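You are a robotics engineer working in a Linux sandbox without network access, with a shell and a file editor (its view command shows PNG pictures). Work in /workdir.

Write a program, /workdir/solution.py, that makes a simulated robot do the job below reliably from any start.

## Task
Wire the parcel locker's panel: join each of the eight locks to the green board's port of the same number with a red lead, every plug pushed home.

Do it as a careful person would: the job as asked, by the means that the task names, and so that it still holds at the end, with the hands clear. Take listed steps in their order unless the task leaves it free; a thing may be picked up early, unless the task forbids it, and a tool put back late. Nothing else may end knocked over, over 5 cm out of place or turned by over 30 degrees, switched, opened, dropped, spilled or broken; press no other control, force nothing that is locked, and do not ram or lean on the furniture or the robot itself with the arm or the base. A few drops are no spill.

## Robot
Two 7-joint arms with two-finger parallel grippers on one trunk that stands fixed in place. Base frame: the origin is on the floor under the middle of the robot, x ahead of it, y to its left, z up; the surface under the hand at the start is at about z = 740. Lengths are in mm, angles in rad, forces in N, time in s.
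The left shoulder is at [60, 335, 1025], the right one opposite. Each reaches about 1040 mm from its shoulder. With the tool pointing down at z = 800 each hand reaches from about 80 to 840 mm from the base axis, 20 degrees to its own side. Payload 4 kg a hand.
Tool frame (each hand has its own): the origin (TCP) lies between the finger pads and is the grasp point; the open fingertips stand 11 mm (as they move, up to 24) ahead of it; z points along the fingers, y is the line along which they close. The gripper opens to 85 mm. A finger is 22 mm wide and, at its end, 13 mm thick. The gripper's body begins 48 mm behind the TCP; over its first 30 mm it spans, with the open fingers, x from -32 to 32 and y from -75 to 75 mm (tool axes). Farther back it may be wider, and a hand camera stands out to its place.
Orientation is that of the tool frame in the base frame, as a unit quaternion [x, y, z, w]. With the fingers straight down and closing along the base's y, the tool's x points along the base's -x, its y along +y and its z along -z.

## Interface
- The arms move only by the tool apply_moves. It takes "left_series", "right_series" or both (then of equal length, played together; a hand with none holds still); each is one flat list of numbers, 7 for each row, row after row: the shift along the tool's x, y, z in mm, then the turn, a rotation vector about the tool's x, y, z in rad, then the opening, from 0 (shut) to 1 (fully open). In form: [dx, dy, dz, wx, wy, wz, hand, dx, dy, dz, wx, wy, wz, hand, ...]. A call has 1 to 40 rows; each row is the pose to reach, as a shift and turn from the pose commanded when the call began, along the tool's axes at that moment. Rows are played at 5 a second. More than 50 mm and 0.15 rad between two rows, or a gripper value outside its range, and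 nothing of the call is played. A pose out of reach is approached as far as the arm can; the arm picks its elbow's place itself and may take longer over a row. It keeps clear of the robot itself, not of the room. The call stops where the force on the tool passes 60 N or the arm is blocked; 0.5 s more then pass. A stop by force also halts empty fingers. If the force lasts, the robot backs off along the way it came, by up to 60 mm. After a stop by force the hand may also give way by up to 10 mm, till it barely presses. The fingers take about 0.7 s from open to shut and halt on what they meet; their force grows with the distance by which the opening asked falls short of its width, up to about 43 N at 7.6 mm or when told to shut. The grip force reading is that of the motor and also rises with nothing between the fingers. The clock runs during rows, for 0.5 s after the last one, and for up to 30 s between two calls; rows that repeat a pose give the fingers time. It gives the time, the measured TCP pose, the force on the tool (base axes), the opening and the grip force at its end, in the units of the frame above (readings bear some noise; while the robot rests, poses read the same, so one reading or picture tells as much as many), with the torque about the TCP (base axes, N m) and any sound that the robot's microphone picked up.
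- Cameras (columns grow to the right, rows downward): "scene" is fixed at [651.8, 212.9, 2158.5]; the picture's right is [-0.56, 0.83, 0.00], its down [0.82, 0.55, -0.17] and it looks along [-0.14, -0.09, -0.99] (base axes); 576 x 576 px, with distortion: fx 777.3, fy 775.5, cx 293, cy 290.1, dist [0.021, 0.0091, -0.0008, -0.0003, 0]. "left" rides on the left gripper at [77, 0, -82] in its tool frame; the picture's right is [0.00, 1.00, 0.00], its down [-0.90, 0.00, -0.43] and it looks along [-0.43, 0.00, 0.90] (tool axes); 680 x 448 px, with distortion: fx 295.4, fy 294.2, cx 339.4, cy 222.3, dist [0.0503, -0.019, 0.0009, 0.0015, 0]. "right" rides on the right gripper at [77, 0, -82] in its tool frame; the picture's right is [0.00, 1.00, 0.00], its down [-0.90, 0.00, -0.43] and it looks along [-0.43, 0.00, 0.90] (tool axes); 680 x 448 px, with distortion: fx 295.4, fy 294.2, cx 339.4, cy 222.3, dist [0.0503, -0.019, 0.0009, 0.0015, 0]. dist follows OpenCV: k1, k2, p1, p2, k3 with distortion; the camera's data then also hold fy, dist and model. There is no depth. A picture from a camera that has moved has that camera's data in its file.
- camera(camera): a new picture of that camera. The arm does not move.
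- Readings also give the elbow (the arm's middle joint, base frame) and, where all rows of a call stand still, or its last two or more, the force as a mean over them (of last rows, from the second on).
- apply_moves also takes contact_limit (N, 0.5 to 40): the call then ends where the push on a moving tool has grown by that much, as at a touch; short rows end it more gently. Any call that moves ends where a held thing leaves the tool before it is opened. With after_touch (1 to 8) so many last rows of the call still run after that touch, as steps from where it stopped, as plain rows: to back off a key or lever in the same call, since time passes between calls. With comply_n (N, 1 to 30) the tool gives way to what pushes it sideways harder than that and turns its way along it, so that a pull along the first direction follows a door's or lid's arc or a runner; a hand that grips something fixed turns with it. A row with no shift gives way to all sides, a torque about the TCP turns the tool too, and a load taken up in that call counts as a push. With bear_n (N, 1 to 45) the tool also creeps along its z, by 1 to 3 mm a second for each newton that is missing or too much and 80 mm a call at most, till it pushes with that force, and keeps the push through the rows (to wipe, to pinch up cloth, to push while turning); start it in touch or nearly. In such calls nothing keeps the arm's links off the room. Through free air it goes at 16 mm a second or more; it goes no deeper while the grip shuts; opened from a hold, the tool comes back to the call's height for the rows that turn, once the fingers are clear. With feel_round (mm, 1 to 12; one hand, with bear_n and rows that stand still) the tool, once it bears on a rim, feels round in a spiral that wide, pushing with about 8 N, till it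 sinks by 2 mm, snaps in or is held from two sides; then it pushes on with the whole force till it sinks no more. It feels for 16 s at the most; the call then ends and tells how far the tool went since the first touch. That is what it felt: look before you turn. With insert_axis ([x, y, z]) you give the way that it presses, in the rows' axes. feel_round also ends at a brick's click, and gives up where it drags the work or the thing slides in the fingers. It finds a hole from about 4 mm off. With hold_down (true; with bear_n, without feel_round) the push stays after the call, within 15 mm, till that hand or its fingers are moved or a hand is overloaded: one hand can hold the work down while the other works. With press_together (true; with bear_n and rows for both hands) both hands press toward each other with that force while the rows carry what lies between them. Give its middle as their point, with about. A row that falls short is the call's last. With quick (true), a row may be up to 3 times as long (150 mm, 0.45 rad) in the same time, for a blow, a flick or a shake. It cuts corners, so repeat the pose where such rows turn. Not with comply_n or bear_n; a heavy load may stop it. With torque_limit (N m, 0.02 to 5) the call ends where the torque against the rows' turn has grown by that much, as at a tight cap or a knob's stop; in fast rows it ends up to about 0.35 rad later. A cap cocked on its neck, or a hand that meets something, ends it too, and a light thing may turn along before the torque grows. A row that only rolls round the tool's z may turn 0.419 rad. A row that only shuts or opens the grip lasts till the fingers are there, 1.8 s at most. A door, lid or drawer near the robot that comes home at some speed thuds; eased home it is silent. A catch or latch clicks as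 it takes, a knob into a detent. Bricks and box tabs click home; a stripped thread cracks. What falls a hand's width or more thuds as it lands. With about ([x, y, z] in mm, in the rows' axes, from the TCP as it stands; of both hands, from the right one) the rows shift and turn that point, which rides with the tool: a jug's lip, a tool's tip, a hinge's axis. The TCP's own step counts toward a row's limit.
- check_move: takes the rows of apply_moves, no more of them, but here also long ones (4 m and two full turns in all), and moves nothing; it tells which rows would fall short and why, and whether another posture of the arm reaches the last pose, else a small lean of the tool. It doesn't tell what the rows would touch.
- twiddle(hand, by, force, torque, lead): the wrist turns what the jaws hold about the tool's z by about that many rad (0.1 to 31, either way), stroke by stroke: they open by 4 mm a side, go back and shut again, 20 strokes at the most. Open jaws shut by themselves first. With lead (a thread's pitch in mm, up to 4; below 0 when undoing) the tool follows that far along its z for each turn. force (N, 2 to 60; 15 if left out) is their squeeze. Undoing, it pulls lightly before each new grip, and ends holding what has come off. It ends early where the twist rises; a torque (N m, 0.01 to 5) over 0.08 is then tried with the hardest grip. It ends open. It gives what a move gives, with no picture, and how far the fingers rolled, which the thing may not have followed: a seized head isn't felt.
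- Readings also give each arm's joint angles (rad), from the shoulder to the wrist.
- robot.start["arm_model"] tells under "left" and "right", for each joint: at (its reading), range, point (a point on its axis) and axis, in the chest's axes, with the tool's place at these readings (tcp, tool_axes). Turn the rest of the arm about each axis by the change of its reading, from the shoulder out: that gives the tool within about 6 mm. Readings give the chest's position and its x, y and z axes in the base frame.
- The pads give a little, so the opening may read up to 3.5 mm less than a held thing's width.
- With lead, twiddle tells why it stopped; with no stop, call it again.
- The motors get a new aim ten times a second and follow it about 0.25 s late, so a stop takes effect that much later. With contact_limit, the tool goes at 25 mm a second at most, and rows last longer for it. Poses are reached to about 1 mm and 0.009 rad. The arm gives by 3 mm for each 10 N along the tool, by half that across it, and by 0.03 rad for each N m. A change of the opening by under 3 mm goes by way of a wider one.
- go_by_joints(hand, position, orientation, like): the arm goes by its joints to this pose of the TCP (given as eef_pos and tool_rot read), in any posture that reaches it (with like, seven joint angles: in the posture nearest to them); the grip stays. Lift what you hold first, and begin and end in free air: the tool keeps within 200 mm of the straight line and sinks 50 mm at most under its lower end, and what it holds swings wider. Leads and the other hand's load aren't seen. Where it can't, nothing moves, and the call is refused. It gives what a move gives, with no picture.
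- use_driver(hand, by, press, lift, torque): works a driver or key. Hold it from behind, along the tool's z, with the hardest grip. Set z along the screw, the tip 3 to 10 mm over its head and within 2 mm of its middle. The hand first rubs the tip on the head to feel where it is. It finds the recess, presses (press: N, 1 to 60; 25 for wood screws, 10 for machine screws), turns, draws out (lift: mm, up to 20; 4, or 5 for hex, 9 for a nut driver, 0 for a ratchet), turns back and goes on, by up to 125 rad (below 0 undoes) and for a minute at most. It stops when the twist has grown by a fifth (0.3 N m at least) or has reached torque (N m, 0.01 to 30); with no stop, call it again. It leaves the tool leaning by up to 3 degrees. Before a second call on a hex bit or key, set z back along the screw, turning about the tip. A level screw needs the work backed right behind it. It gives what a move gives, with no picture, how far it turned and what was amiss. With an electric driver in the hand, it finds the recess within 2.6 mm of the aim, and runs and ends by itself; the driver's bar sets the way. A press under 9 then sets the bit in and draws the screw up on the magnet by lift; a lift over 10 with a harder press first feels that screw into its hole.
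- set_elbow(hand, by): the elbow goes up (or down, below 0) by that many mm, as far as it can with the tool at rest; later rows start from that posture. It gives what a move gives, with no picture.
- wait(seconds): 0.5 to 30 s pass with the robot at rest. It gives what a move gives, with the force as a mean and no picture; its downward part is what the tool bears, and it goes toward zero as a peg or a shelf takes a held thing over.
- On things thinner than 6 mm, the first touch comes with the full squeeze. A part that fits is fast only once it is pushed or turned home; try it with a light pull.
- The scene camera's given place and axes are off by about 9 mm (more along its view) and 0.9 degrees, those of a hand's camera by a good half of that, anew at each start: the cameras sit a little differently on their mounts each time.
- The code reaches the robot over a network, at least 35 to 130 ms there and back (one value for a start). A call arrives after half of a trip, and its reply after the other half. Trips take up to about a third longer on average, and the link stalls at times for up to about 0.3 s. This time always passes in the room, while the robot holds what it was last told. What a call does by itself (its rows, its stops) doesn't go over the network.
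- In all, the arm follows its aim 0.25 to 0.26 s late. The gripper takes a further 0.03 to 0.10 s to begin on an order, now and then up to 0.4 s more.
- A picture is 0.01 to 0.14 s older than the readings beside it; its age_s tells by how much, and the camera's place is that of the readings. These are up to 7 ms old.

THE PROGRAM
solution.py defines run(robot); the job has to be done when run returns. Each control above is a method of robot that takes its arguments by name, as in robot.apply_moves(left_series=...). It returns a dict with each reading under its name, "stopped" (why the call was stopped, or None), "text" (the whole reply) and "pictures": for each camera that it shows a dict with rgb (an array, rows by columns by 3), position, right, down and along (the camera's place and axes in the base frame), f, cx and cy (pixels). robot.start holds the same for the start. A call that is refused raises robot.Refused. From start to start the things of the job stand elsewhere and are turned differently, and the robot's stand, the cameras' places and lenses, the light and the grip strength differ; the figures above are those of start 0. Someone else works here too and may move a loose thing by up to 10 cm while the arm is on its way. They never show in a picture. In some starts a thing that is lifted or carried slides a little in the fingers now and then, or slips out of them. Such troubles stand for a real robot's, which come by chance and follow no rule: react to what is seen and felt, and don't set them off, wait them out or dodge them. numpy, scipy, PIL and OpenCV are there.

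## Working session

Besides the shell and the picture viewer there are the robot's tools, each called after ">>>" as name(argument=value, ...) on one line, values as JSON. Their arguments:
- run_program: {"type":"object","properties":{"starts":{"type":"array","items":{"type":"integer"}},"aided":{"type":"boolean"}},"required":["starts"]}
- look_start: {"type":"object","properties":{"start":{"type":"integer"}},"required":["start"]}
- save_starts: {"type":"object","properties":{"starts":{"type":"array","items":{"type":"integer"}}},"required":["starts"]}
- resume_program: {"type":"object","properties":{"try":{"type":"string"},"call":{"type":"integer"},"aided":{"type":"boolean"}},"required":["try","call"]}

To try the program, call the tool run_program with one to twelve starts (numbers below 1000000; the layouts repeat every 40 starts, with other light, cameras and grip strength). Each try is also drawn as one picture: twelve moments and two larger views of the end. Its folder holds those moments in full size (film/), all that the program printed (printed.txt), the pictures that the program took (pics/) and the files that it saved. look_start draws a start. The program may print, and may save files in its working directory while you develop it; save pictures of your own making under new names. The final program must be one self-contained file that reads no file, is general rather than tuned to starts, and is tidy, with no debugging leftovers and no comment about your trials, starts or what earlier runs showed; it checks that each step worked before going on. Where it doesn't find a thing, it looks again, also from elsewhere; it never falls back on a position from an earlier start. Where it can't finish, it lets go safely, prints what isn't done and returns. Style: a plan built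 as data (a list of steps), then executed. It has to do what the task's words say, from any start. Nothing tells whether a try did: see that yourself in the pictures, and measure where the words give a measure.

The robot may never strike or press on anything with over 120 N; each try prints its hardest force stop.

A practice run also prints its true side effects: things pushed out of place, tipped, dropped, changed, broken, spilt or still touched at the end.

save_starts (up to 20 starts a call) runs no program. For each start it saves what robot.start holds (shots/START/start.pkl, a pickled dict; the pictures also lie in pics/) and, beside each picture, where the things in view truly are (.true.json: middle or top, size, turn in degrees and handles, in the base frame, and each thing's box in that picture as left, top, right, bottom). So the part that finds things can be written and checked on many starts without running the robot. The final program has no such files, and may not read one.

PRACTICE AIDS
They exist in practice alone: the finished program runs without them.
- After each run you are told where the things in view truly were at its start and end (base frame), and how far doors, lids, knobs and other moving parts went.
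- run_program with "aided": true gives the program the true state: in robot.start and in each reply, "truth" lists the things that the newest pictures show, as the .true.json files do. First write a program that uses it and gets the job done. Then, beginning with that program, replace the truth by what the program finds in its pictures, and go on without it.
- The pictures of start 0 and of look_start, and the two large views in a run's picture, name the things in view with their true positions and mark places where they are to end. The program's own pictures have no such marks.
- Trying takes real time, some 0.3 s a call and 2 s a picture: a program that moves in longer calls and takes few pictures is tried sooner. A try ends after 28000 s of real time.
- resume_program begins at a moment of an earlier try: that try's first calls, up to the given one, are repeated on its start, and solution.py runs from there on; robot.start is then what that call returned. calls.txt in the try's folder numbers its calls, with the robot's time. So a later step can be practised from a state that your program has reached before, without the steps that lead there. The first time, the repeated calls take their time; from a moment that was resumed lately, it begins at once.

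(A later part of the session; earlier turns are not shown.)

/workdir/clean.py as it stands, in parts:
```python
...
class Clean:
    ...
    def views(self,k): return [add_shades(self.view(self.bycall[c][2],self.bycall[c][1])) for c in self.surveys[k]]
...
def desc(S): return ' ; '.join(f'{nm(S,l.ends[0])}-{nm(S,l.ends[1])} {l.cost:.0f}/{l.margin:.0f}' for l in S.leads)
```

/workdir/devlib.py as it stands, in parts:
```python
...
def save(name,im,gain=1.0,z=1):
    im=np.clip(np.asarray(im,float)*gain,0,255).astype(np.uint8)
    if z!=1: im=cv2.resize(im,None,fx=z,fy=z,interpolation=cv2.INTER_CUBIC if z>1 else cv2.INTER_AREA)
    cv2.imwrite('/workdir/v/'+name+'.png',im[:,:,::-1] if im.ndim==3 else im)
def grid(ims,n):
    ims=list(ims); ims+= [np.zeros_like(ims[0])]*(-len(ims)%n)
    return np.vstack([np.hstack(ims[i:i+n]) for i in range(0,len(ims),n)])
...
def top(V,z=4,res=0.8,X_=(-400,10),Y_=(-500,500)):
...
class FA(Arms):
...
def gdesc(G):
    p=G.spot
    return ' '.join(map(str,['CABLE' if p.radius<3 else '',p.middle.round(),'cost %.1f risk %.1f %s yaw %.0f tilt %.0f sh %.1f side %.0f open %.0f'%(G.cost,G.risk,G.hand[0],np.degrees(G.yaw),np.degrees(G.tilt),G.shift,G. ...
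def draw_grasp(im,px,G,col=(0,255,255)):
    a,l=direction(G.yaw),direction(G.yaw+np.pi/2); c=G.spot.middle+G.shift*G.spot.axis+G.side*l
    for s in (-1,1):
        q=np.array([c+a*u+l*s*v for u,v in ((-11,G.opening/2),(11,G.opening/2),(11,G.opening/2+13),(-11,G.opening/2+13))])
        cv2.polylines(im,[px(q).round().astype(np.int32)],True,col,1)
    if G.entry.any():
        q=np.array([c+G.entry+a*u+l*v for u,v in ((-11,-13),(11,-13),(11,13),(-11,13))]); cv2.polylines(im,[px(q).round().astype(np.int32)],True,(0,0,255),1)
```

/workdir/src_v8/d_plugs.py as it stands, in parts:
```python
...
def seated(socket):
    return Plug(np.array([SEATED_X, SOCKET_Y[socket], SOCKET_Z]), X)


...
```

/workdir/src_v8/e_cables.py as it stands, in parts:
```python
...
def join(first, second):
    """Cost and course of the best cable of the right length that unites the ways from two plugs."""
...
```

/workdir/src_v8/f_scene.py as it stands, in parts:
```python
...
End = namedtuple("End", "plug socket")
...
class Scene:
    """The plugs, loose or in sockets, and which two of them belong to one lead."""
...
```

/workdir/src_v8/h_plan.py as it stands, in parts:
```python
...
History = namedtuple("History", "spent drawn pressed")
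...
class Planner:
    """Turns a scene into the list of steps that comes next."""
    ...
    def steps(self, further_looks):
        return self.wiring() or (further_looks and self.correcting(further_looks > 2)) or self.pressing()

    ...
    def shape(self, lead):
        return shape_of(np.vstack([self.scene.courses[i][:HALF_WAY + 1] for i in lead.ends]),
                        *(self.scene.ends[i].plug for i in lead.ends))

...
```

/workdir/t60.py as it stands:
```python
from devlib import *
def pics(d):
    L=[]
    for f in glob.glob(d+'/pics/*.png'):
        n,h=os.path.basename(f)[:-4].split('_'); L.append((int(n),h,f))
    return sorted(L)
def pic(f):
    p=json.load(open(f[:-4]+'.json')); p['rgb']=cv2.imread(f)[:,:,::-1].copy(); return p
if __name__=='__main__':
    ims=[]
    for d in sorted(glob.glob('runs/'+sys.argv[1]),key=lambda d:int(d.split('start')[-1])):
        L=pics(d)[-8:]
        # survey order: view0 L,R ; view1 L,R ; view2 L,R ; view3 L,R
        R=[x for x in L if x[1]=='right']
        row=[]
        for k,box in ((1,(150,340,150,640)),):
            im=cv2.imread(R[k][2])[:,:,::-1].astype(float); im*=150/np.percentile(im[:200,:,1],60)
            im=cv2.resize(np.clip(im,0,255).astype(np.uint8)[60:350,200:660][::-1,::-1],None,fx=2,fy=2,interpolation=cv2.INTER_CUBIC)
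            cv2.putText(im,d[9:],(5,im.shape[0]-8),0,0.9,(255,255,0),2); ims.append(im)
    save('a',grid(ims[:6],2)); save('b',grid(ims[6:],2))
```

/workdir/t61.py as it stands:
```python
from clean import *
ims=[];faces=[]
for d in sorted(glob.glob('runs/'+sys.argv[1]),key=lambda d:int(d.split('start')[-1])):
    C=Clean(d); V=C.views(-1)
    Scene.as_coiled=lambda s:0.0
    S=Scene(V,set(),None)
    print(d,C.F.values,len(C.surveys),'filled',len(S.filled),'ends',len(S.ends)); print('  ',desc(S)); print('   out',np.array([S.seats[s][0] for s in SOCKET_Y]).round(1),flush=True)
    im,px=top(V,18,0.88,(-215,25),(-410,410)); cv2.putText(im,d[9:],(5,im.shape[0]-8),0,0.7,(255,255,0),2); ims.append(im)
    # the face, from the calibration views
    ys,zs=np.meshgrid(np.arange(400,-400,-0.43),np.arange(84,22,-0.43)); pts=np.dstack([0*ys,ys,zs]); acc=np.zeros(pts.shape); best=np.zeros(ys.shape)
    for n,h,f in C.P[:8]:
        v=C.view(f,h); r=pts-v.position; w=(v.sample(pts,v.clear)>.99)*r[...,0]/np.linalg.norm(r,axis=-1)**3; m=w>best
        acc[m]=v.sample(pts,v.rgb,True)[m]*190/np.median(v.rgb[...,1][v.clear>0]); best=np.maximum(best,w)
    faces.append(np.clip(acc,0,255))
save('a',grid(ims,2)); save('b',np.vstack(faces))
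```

View /workdir/v/a.png

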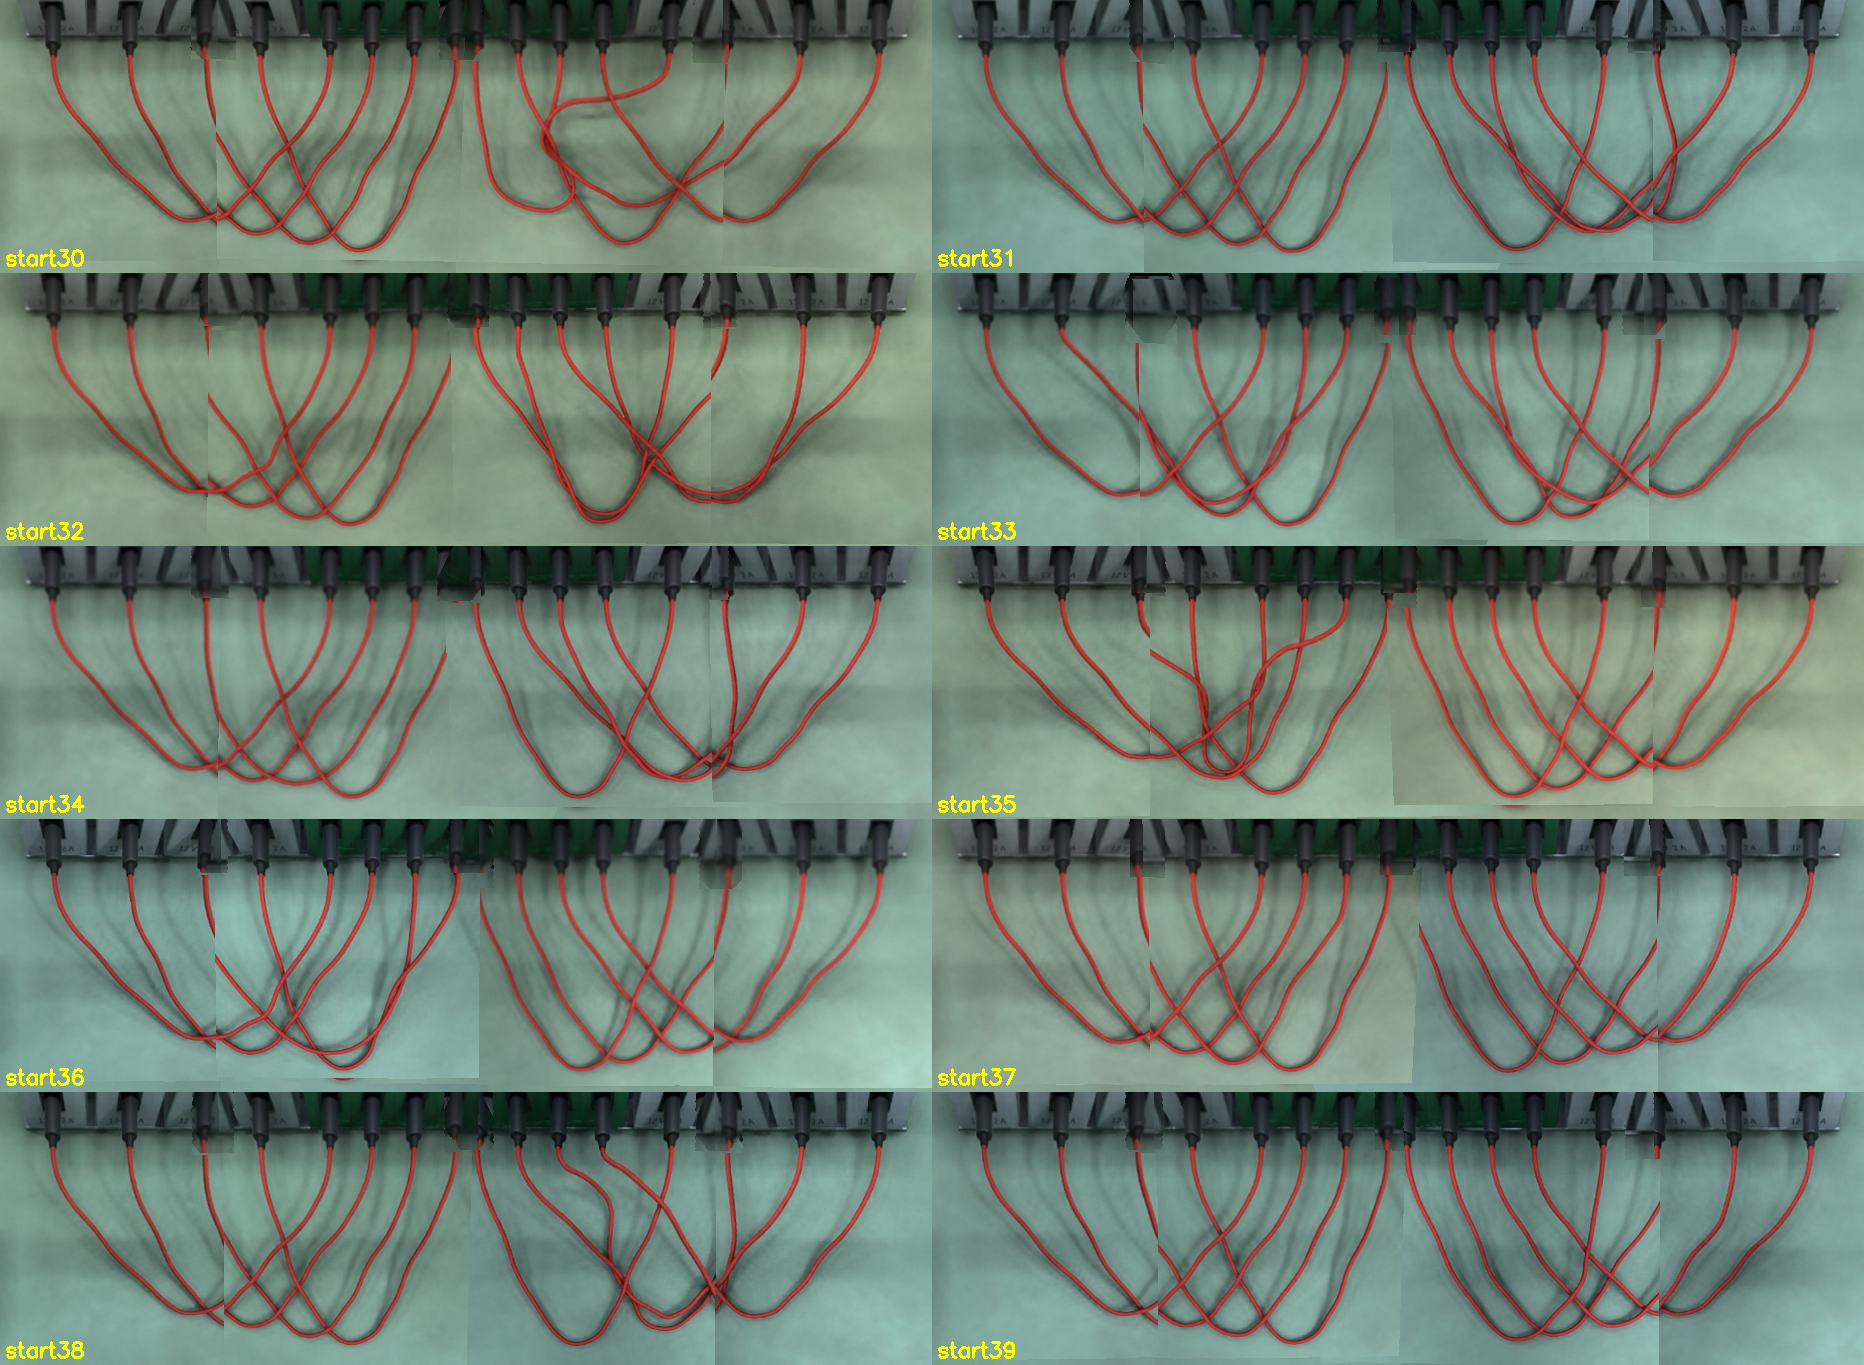

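View /workdir/v/b.png

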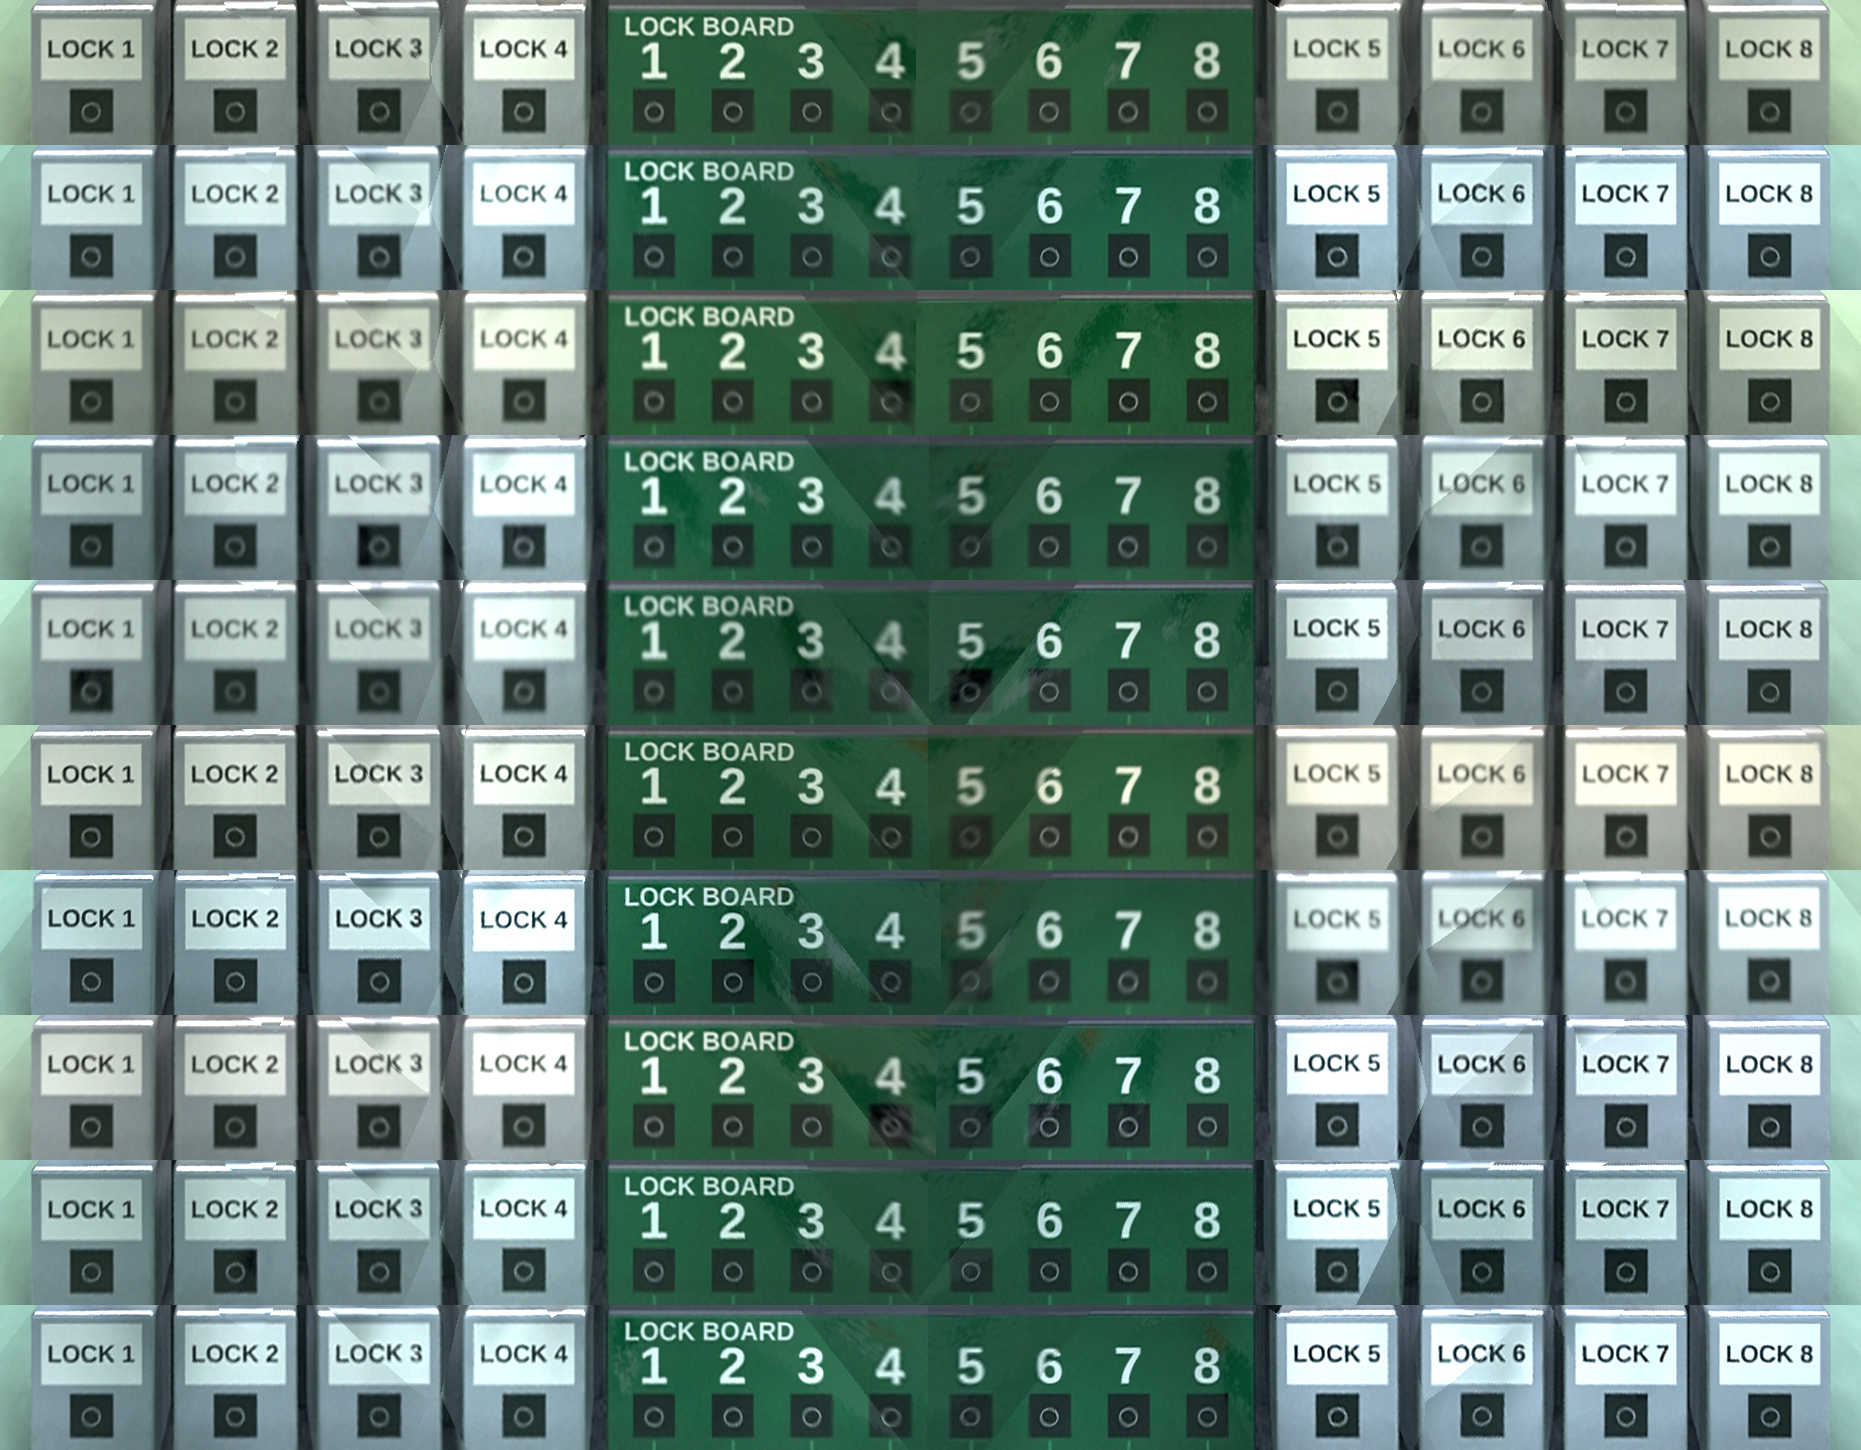

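```bash
cd /workdir; cat > t62.py <<'E'
from clean import *
C=Clean('runs/026_start38'); S=None; filled=set(); H=History([],[],[]); A=FA(C.F); ims=[]; out=[]
for k in range(len(C.surveys)):
    S=Scene(C.views(k),filled,S); filled=set(S.filled)
    print(k,'c%d'%C.surveys[k][0],len(filled),desc(S) if k<16 else ' ; '.join(x for x in desc(S).split(' ; ') if '(' in x or '6-' in x))
    st=Planner(A,S,H).steps(0); G=None
    if st:
        G=st[0][2]; print('     ',gdesc(G),[s[0] if s[0] not in('insert','press') else s for s in st[1:]],flush=True)
        if 15<=k<=31: H.spent.append(G.spot)
        if st[-2][0]=='insert' and k!=29: S.ends[st[0][1]]=End(seated(st[-2][1]),st[-2][1]) if k<15 or k>29 else S.ends[st[0][1]]
    if k>=14:
        im,px=top(S.views,6,0.55,(-215,15),(-300,30))
        for j,l in enumerate(S.leads):
            if l.course is not None and any(S.ends[i].socket is None for i in l.ends): cv2.polylines(im,[(px(l.course)*8).astype(np.int32)],False,(255,255,0),1,cv2.LINE_AA,3)
        if G: draw_grasp(im,px,G)
        cv2.putText(im,str(k),(5,im.shape[0]-8),0,0.7,(255,255,0),2); ims.append(im)
save('a',grid(ims[:12],3)); save('b',grid(ims[12:],3))
E
time python3 t62.py
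```

```text
0 c21 0 13(-67,-14,7|-7)-14(-53,31,6|-12) 13/50 ; 10(-108,-135,7|6)-12(-103,-181,7|6) 10/50 ; 9(-115,-219,7|15)-11(-102,-265,7|16) 8/50 ; 7(-48,287,7|7)-8(-42,240,7|7) 10/50 ; 5(-137,163,7|7)-6(-131,116,7|7) 10/50 ; 2(-141,76,6|-0)-15(-144,33,6|-5) 11/50 ; 1(-168,366,6|-8)-4(-175,320,7|-8) 9/50 ; 0(-135,-303,7|10)-3(-127,-350,7|10) 9/50
       [-103. -181.    7.] cost 0.1 risk 0.0 r yaw 6 tilt 10 sh -5.0 side 0 open 25 [0. 0.] ['take_aim', 'grip', 'slide_out', 'lift', ('insert', ('lock', 6)), 'let_go']
1 c52 1 12(-66,-15,7|-7)-14(-54,31,7|-12) 10/50 ; 11(-115,-219,7|15)-15(-102,-265,7|15) 10/50 ; 9(-47,287,7|7)-10(-42,240,7|7) 11/50 ; 7(-136,163,7|7)-8(-131,116,7|7) 10/50 ; 4(-141,76,7|-0)-13(-144,33,7|-4) 11/50 ; 3(-169,366,6|-8)-5(-176,320,7|-9) 8/50 ; 1(-135,-303,7|10)-6(-127,-350,7|10) 9/50 ; L6-2(-98,-124,7|37) 13/50
       [-115. -219.    7.] cost 0.3 risk 0.0 r yaw 15 tilt 10 sh -5.0 side 0 open 21 [0. 0.] ['take_aim', 'grip', 'slide_out', 'lift', ('insert', ('port', 7)), 'let_go']
2 c83 2 11(-53,31,6|-12)-13(-66,-15,7|-7) 12/50 ; 9(-47,287,6|7)-12(-42,240,7|7) 12/50 ; 7(-136,163,7|7)-8(-131,116,7|7) 8/50 ; 4(-140,76,7|-0)-14(-144,33,6|-4) 8/50 ; 3(-168,366,6|-8)-6(-175,320,6|-8) 9/50 ; 2(-135,-304,7|10)-5(-127,-350,7|10) 8/50 ; L6-15(-22,-74,7|18) 13/15 ; P7-10(-71,-275,7|-33) 13/15
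       [ -71. -275.    7.] cost 0.2 risk 0.0 r yaw -33 tilt 10 sh -5.0 side 0 open 25 [0. 0.] ['take_aim', 'grip', 'slide_out', 'lift', ('insert', ('lock', 7)), 'let_go']
3 c114 3 12(-67,-15,7|-8)-13(-54,31,7|-12) 10/50 ; 9(-43,240,7|7)-11(-48,287,6|7) 11/50 ; 8(-131,116,7|7)-10(-137,163,7|7) 8/50 ; 6(-141,76,7|-0)-14(-144,33,7|-5) 9/50 ; 4(-169,366,6|-8)-7(-176,319,7|-8) 9/50 ; 3(-135,-303,7|10)-5(-127,-350,7|10) 9/50 ; L6-15(-23,-74,7|27) 15/19 ; P7-L7 13/19
       [-67. -15.   7.] cost 0.1 risk 0.0 r yaw -8 tilt 10 sh -5.0 side 0 open 25 [0. 0.] ['take_aim', 'grip', 'slide_out', 'lift', ('insert', ('lock', 5)), 'let_go']
4 c145 4 11(-47,287,6|7)-12(-42,240,7|7) 11/50 ; 9(-137,163,7|7)-10(-131,116,7|7) 8/50 ; 8(-141,75,7|23)-13(-119,-18,7|14) 10/50 ; 5(-169,366,6|-9)-7(-176,320,6|-8) 8/50 ; 4(-135,-304,7|10)-6(-127,-350,7|10) 9/50 ; L6-15(-22,-74,7|26) 15/50 ; L5-14(-42,37,7|25) 15/50 ; P7-L7 13/50
       [-42.  37.   7.] cost 0.3 risk 0.0 l yaw 25 tilt 10 sh -5.0 side 0 open 25 [0. 0.] ['take_aim', 'grip', 'slide_out', 'lift', ('insert', ('port', 5)), 'let_go']
5 c176 5 12(-48,287,6|7)-13(-43,240,7|7) 8/50 ; 10(-137,163,7|7)-11(-131,116,7|7) 8/50 ; 9(-141,75,6|23)-15(-110,-47,7|-1) 9/50 ; 6(-169,366,6|-8)-8(-176,320,6|-8) 8/50 ; 5(-135,-303,7|10)-7(-127,-350,7|10) 8/50 ; L6-14(-22,-74,7|26) 17/50 ; P7-L7 13/50 ; P5-L5 15/50
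       [-131.  116.    7.] cost 0.1 risk 0.0 l yaw 7 tilt 10 sh -5.0 side 0 open 25 [0. 0.] ['take_aim', 'grip', 'slide_out', 'lift', ('insert', ('port', 3)), 'let_go']
6 c207 6 12(-48,287,6|7)-13(-42,240,6|7) 9/50 ; 11(-141,75,7|23)-14(-111,-47,7|-1) 9/50 ; 8(-168,366,6|-8)-9(-176,320,6|-9) 6/50 ; 7(-135,-304,7|10)-10(-127,-350,7|10) 8/50 ; L6-15(-22,-74,7|26) 14/50 ; P7-L7 14/50 ; P5-L5 15/50 ; P3-6(-122,179,6|49) 11/50
       [-42. 240.   6.] cost 0.1 risk 0.0 l yaw 7 tilt 10 sh -5.0 side 0 open 25 [0. 0.] ['take_aim', 'grip', 'slide_out', 'lift', ('insert', ('port', 2)), 'let_go']
7 c238 7 13(-140,75,6|23)-15(-110,-47,7|-1) 10/50 ; 8(-169,366,6|-8)-11(-176,320,6|-8) 8/50 ; 7(-135,-304,7|10)-10(-127,-350,7|10) 9/50 ; L6-14(-22,-74,7|26) 16/50 ; P7-L7 13/50 ; P5-L5 15/50 ; P3-9(-123,178,7|50) 13/50 ; P2-12(-46,284,7|36) 13/50
       [-46. 284.   7.] cost 0.7 risk 0.0 l yaw 24 tilt 10 sh -5.0 side 0 open 25 [0. 0.] ['take_aim', 'grip', 'slide_out', 'lift', ('insert', ('lock', 2)), 'let_go']
8 c269 8 13(-140,75,7|23)-15(-110,-47,7|-1) 11/50 ; 11(-168,366,6|-8)-12(-176,320,7|-8) 8/50 ; 8(-135,-303,7|10)-10(-127,-350,7|10) 8/50 ; L6-14(-22,-74,7|26) 14/50 ; P7-L7 13/50 ; P5-L5 14/50 ; P3-9(-122,179,7|50) 12/50 ; P2-L2 13/50
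       [-140.   75.    7.] cost 0.2 risk 0.0 l yaw 23 tilt 10 sh -5.0 side 0 open 25 [0. 0.] ['take_aim', 'grip', 'slide_out', 'lift', ('insert', ('lock', 4)), 'let_go']
9 c300 9 10(-168,366,6|-8)-12(-176,319,7|-8) 7/50 ; 9(-135,-303,7|10)-11(-127,-349,7|10) 8/50 ; L6-15(-22,-74,7|26) 15/50 ; L4-13(-125,-76,7|-59) 12/50 ; P7-L7 14/50 ; P5-L5 12/50 ; P3-14(-72,226,7|43) 12/50 ; P2-L2 14/50
       [-72. 226.   7.] cost 0.3 risk 0.0 l yaw 43 tilt 10 sh -5.0 side 0 open 25 [0. 0.] ['take_aim', 'grip', 'slide_out', 'lift', ('insert', ('lock', 3)), 'let_go']
10 c331 10 11(-169,366,6|-8)-13(-176,320,7|-8) 7/50 ; 10(-135,-303,7|10)-12(-127,-349,7|10) 8/50 ; L6-15(-22,-74,7|26) 15/50 ; L4-14(-125,-75,7|-64) 11/50 ; P7-L7 14/50 ; P5-L5 15/50 ; P3-L3 14/50 ; P2-L2 14/50
       [-125.  -75.    7.] cost 0.6 risk 0.0 r yaw -64 tilt 10 sh -5.0 side 0 open 25 [0. 0.] ['take_aim', 'grip', 'slide_out', 'lift', ('insert', ('port', 4)), 'let_go']
11 c362 11 12(-169,366,6|-8)-14(-176,320,6|-8) 8/50 ; 11(-135,-303,7|10)-13(-127,-350,7|10) 7/50 ; L6-15(-23,-74,7|26) 16/50 ; P7-L7 14/50 ; P5-L5 16/50 ; P4-L4 15/50 ; P3-L3 13/50 ; P2-L2 13/50
       [-135. -303.    7.] cost 0.2 risk 0.0 r yaw 10 tilt 10 sh -5.0 side 0 open 25 [0. 0.] ['take_aim', 'grip', 'slide_out', 'lift', ('insert', ('port', 8)), 'let_go']
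12 c393 12 13(-169,366,6|-8)-14(-176,320,7|-8) 8/50 ; L6-15(-22,-74,7|26) 16/50 ; P8-12(-117,-353,6|-61) 10/50 ; P7-L7 15/50 ; P5-L5 15/50 ; P4-L4 13/50 ; P3-L3 13/50 ; P2-L2 13/50
       [-117. -353.    6.] cost 0.4 risk 0.0 r yaw -61 tilt 10 sh -5.0 side 0 open 25 [0. 0.] ['take_aim', 'grip', 'slide_out', 'lift', ('insert', ('lock', 8)), 'let_go']
13 c424 13 13(-169,366,6|-8)-14(-176,320,7|-8) 8/50 ; L6-15(-22,-74,7|26) 16/50 ; P8-L8 13/50 ; P7-L7 14/50 ; P5-L5 14/50 ; P4-L4 13/50 ; P3-L3 13/50 ; P2-L2 12/50
       [-176.  320.    7.] cost 0.3 risk 0.0 l yaw -8 tilt 6 sh -5.0 side 0 open 25 [0. 0.] ['take_aim', 'grip', 'slide_out', 'lift', ('insert', ('port', 1)), 'let_go']
14 c455 14 L6-15(-22,-74,7|26) 14/50 ; P8-L8 14/50 ; P7-L7 13/50 ; P5-L5 15/50 ; P4-L4 14/50 ; P3-L3 13/50 ; P2-L2 15/50 ; P1-14(-156,369,6|76) 9/50
       [-156.  369.    6.] cost 0.5 risk 0.0 l yaw 76 tilt 10 sh -5.0 side 0 open 25 [0. 0.] ['take_aim', 'grip', 'slide_out', 'lift', ('insert', ('lock', 1)), 'let_go']
15 c486 15 L6-15(-22,-74,7|26) 15/50 ; P8-L8 13/50 ; P7-L7 12/50 ; P5-L5 15/50 ; P4-L4 14/50 ; P3-L3 14/50 ; P2-L2 13/50 ; P1-L1 13/50
      CABLE [ -77. -102.    5.] cost 6.1 risk 6.0 r yaw 34 tilt 6 sh 0.0 side 0 open 16 [-12.  24.] ['grip', 'slide_out', 'draw', 'let_go']
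16 c509 15 L6-15(-22,-82,7|31) 15/50
      CABLE [ -74. -116.    6.] cost 6.1 risk 6.0 r yaw 34 tilt 6 sh 0.0 side 0 open 16 [-12.  24.] ['grip', 'slide_out', 'draw', 'let_go']
17 c532 15 L6-15(-14,-92,9|41) 18/50
      CABLE [ -90. -146.    9.] cost 14.9 risk 14.8 r yaw 28 tilt 6 sh 0.0 side 0 open 16 [-12.  18.] ['grip', 'slide_out', 'draw', 'let_go']
18 c555 15 L6-15(-15,-91,8|38) 16/50
      CABLE [ -80. -133.   10.] cost 15.6 risk 15.4 r yaw 35 tilt 6 sh 0.0 side 0 open 20 [-12.  18.] ['grip', 'slide_out', 'draw', 'let_go']
19 c578 15 L6-15(-24,-94,7|30) 14/50
      CABLE [ -64. -118.    6.] cost 9.6 risk 9.5 r yaw 30 tilt 6 sh 0.0 side 0 open 16 [-24.  12.] ['grip', 'slide_out', 'draw', 'let_go']
20 c605 15 L6-15(-27,-99,7|34) 14/50
      CABLE [-106. -149.    6.] cost 15.0 risk 14.6 r yaw 26 tilt 6 sh 0.0 side -2 open 20 [ 0. 24.] ['grip', 'slide_out', 'draw', 'let_go']
21 c628 15 L6-15(-27,-99,7|32) 15/50
      CABLE [-150. -168.    7.] cost 12.2 risk 12.0 r yaw 25 tilt 6 sh 0.0 side 0 open 12 [0. 0.] ['grip', 'slide_out', 'draw', 'let_go']
22 c651 15 L6-15(-28,-99,7|32) 13/50
      CABLE [-164. -177.    6.] cost 12.1 risk 12.0 r yaw 25 tilt 6 sh 0.0 side 0 open 16 [0. 0.] ['grip', 'slide_out', 'draw', 'let_go']
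23 c674 15 L6-15(-28,-99,7|32) 14/50
      CABLE [ -68. -123.    8.] cost 8.5 risk 8.3 r yaw 30 tilt 6 sh 0.0 side 0 open 12 [-18.  12.] ['grip', 'slide_out', 'draw', 'let_go']
24 c699 15 L6-15(-26,-101,7|31) 15/50
      CABLE [ -92. -142.    5.] cost 14.0 risk 13.5 r yaw 36 tilt 6 sh 0.0 side 4 open 12 [-6.  6.] ['grip', 'slide_out', 'draw', 'let_go']
25 c724 15 L6-15(-25,-104,7|29) 13/50
      CABLE [-105. -153.    5.] cost 15.5 risk 15.3 r yaw 27 tilt 6 sh 0.0 side 0 open 20 [ 6. 24.] ['grip', 'slide_out', 'draw', 'let_go']
26 c747 15 L6-15(-24,-104,7|29) 14/50
      CABLE [ -78. -134.    5.] cost 15.0 risk 14.8 r yaw 34 tilt 6 sh 0.0 side 0 open 12 [-12.  12.] ['grip', 'slide_out', 'draw', 'let_go']
27 c770 15 L6-15(-25,-103,7|30) 13/50
      CABLE [-149. -170.    7.] cost 12.0 risk 12.0 r yaw 20 tilt 6 sh 0.0 side 0 open 16 [0. 0.] ['grip', 'slide_out', 'draw', 'let_go']
28 c793 15 L6-15(-25,-104,7|28) 14/50
      CABLE [-162. -179.    3.] cost 12.2 risk 12.0 r yaw 28 tilt 6 sh 0.0 side 0 open 20 [0. 0.] ['grip', 'slide_out', 'draw', 'let_go']
29 c819 15 L6-15(-55,-94,8|47) 14/50
       [-55. -94.   8.] cost 11.6 risk 8.9 r yaw 23 tilt 6 sh -7.5 side 2 open 30 [-18.  12.] ['take_aim', 'grip', 'slide_out', 'lift', ('insert', ('port', 6)), 'let_go']
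30 c851 15 L6-15(-67,-76,7|57) 12/50
       [-67. -76.   7.] cost 4.9 risk 4.5 r yaw 57 tilt 10 sh -5.0 side 0 open 21 [0. 0.] ['take_aim', 'grip', 'slide_out', 'lift', ('insert', ('port', 6)), 'let_go']
31 c875 15 L6-15(-98,-90,7|63) 11/50
       [-98. -90.   7.] cost 0.4 risk 0.0 r yaw 63 tilt 10 sh -5.0 side 0 open 25 [0. 0.] ['take_aim', 'grip', 'slide_out', 'lift', ('insert', ('port', 6)), 'let_go']
32 c906 16 P6-L6 16/50
       [ -14. -119.   36.] cost 0.3 risk 0.0 r yaw 0 tilt 10 sh -5.0 side 0 open 21 [0. 0.] ['grip', ('press', ('port', 8)), 'let_go']
33 c931 16 P6-L6 16/50
       [ -14. -119.   36.] cost 0.3 risk 0.0 r yaw 0 tilt 10 sh -5.0 side 0 open 21 [0. 0.] ['grip', ('press', ('port', 8)), 'let_go']
real	1m46.987s
user	1m48.035s
sys	0m4.017s
```

View /workdir/v/a.png

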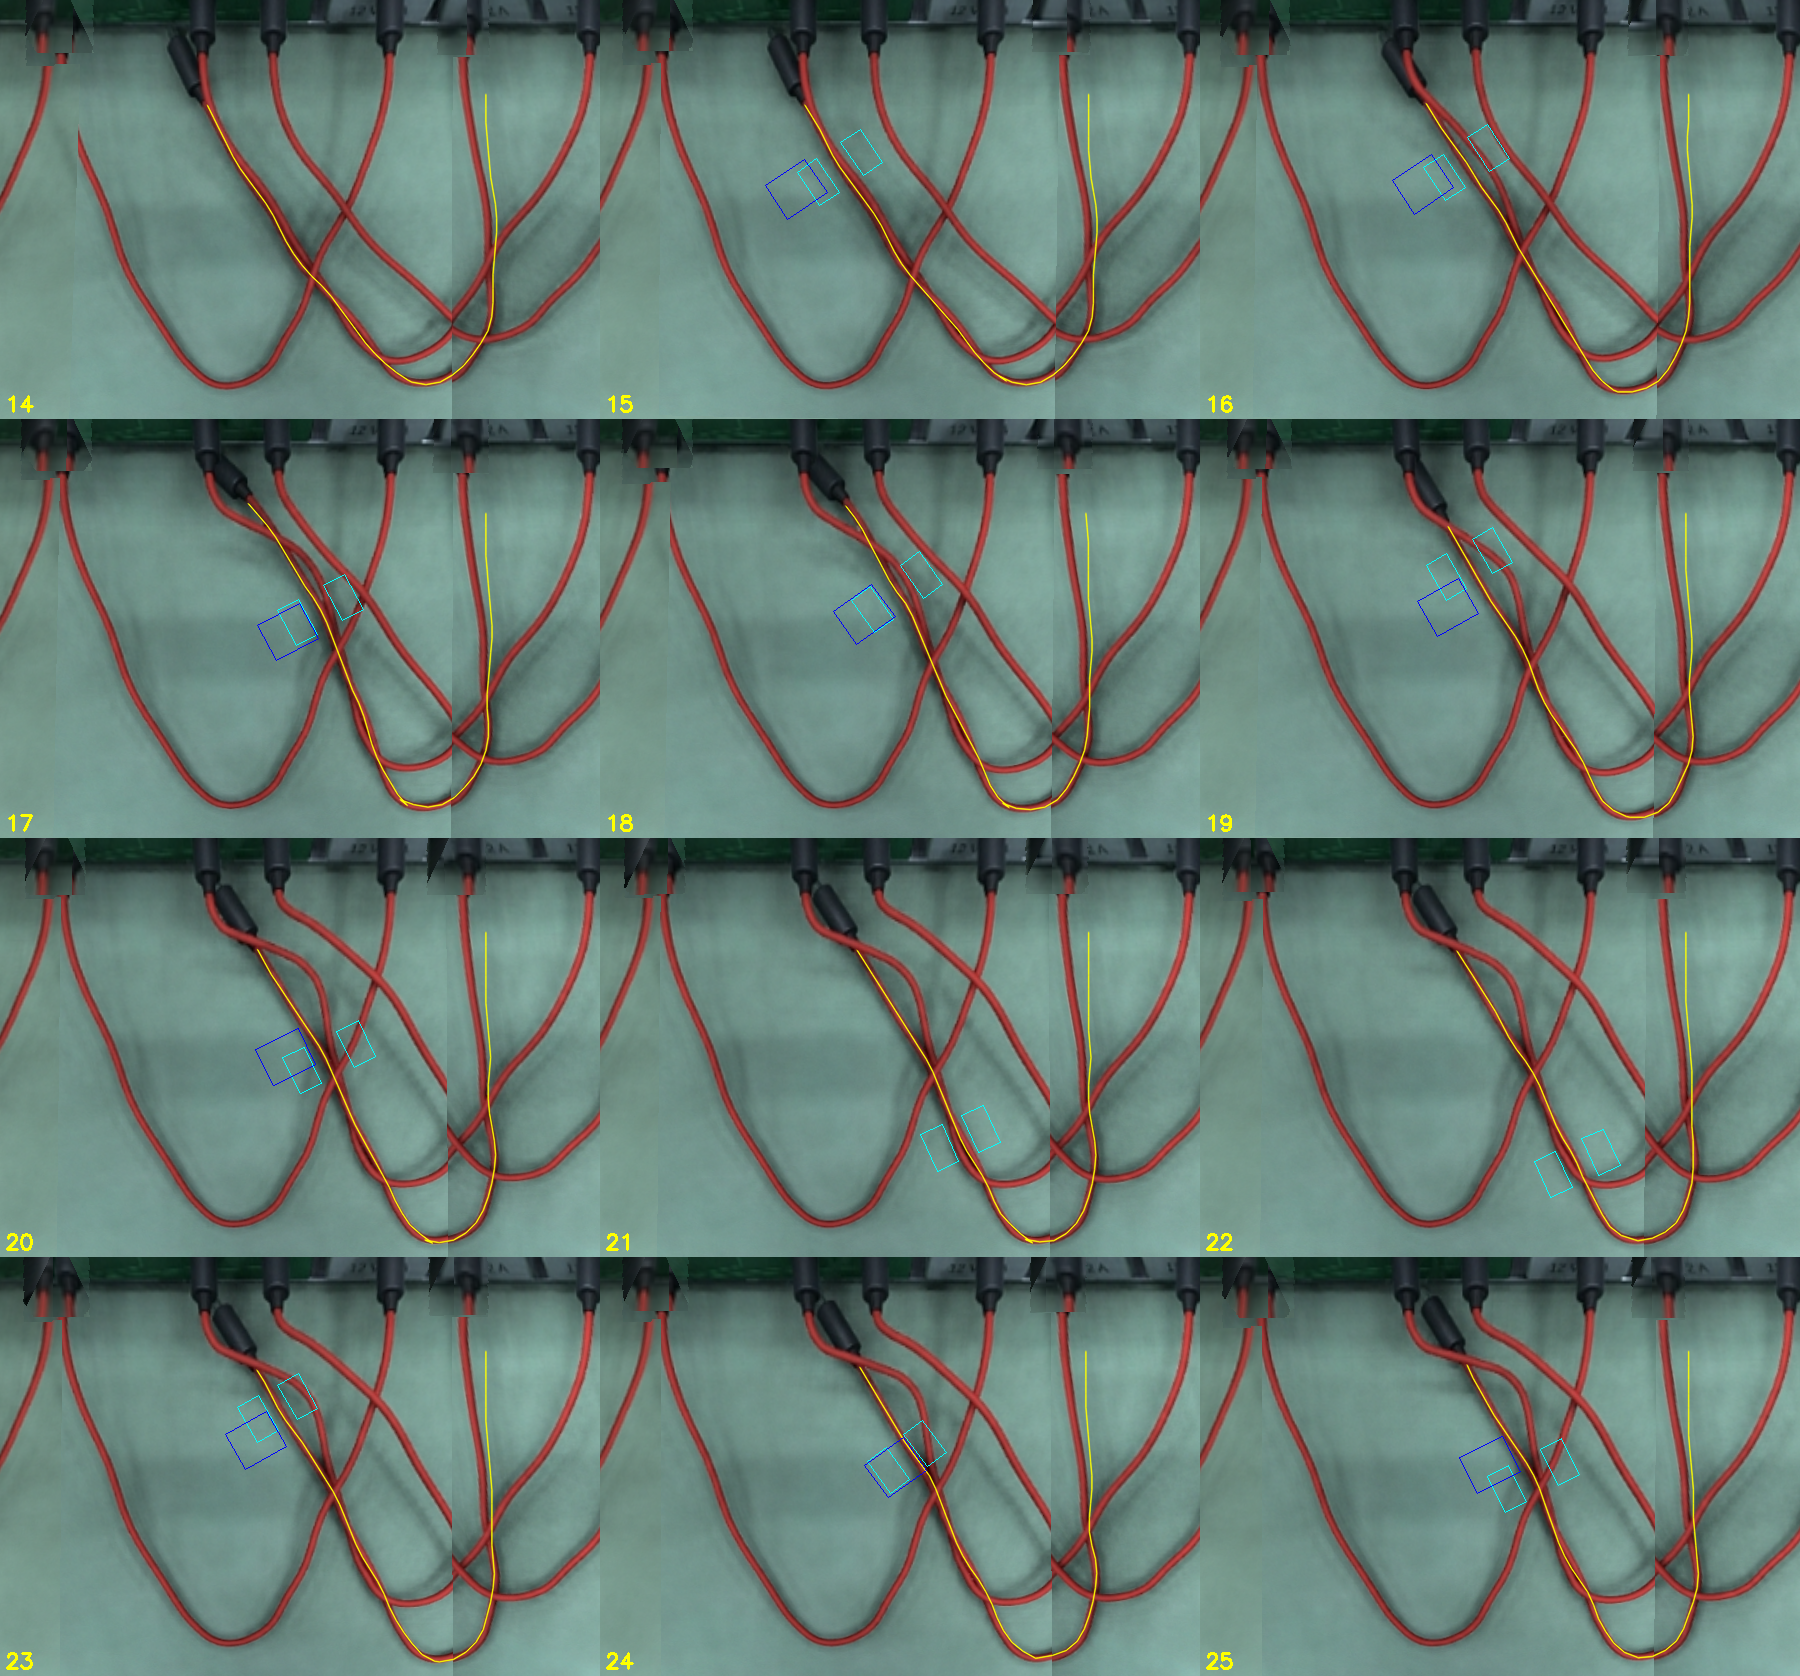

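View /workdir/v/b.png

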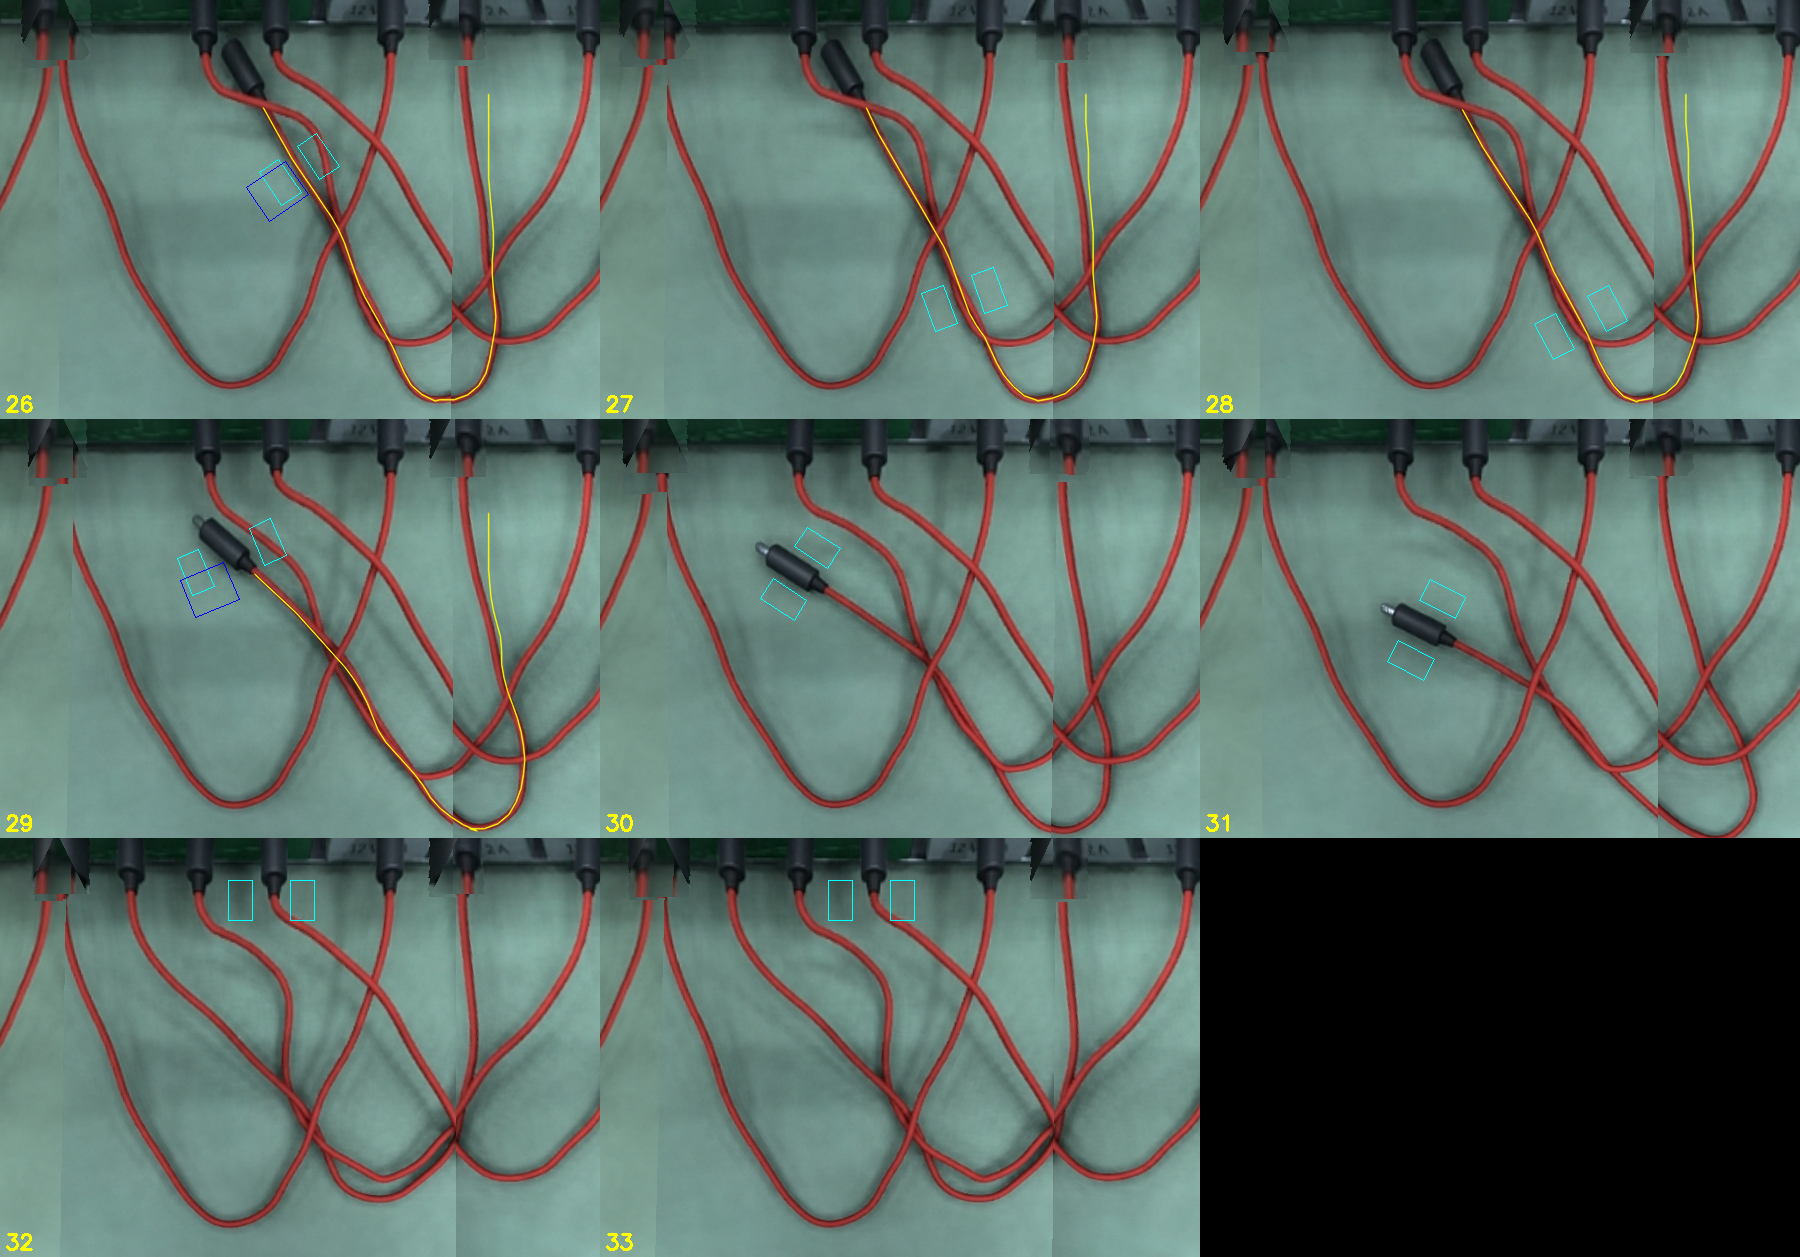

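```bash
cd /workdir; cat x_resume.py; sed -n 494,530p runs/026_start38/calls.txt; ls runs | tail -30 | tr '\n' ' '
```

```text
_run2=run
def run(robot):
    s=dict(robot.wait(seconds=0.5)); s['pictures']={h:robot.camera(camera=h)['pictures'][h] for h in HANDS}; robot.start=s
    _run2(robot)
494 713.7 s camera
495 713.8 s camera
496 716.2 s apply_moves
497 717.4 s wait
498 717.4 s camera
499 717.5 s camera
500 723.0 s apply_moves
501 724.4 s apply_moves
502 726.7 s apply_moves
503 728.1 s apply_moves
504 729.5 s apply_moves
505 731.1 s apply_moves
506 735.6 s apply_moves
507 737.2 s apply_moves
508 738.4 s wait
509 738.4 s camera
510 738.5 s camera
511 740.1 s apply_moves
512 741.3 s wait
513 741.3 s camera
514 741.4 s camera
515 742.8 s apply_moves
516 744.0 s wait
517 744.1 s camera
518 744.2 s camera
519 745.8 s apply_moves
520 747.2 s wait
521 747.2 s camera
522 747.3 s camera
523 751.7 s apply_moves
524 753.1 s apply_moves
525 755.1 s apply_moves
526 756.5 s apply_moves
527 757.8 s apply_moves
528 759.2 s apply_moves
529 763.8 s apply_moves
530 765.4 s apply_moves
024_start170 024_start171 024_start173 024_start175 024_start183 024_start185 024_start186 024_start187 025_start240 025_start246 025_start247 025_start254 025_start256 025_start258 025_start259 025_start260 025_start261 025_start262 025_start264 025_start269 026_start30 026_start31 026_start32 026_start33 026_start34 026_start35 026_start36 026_start37 026_start38 026_start39 
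```

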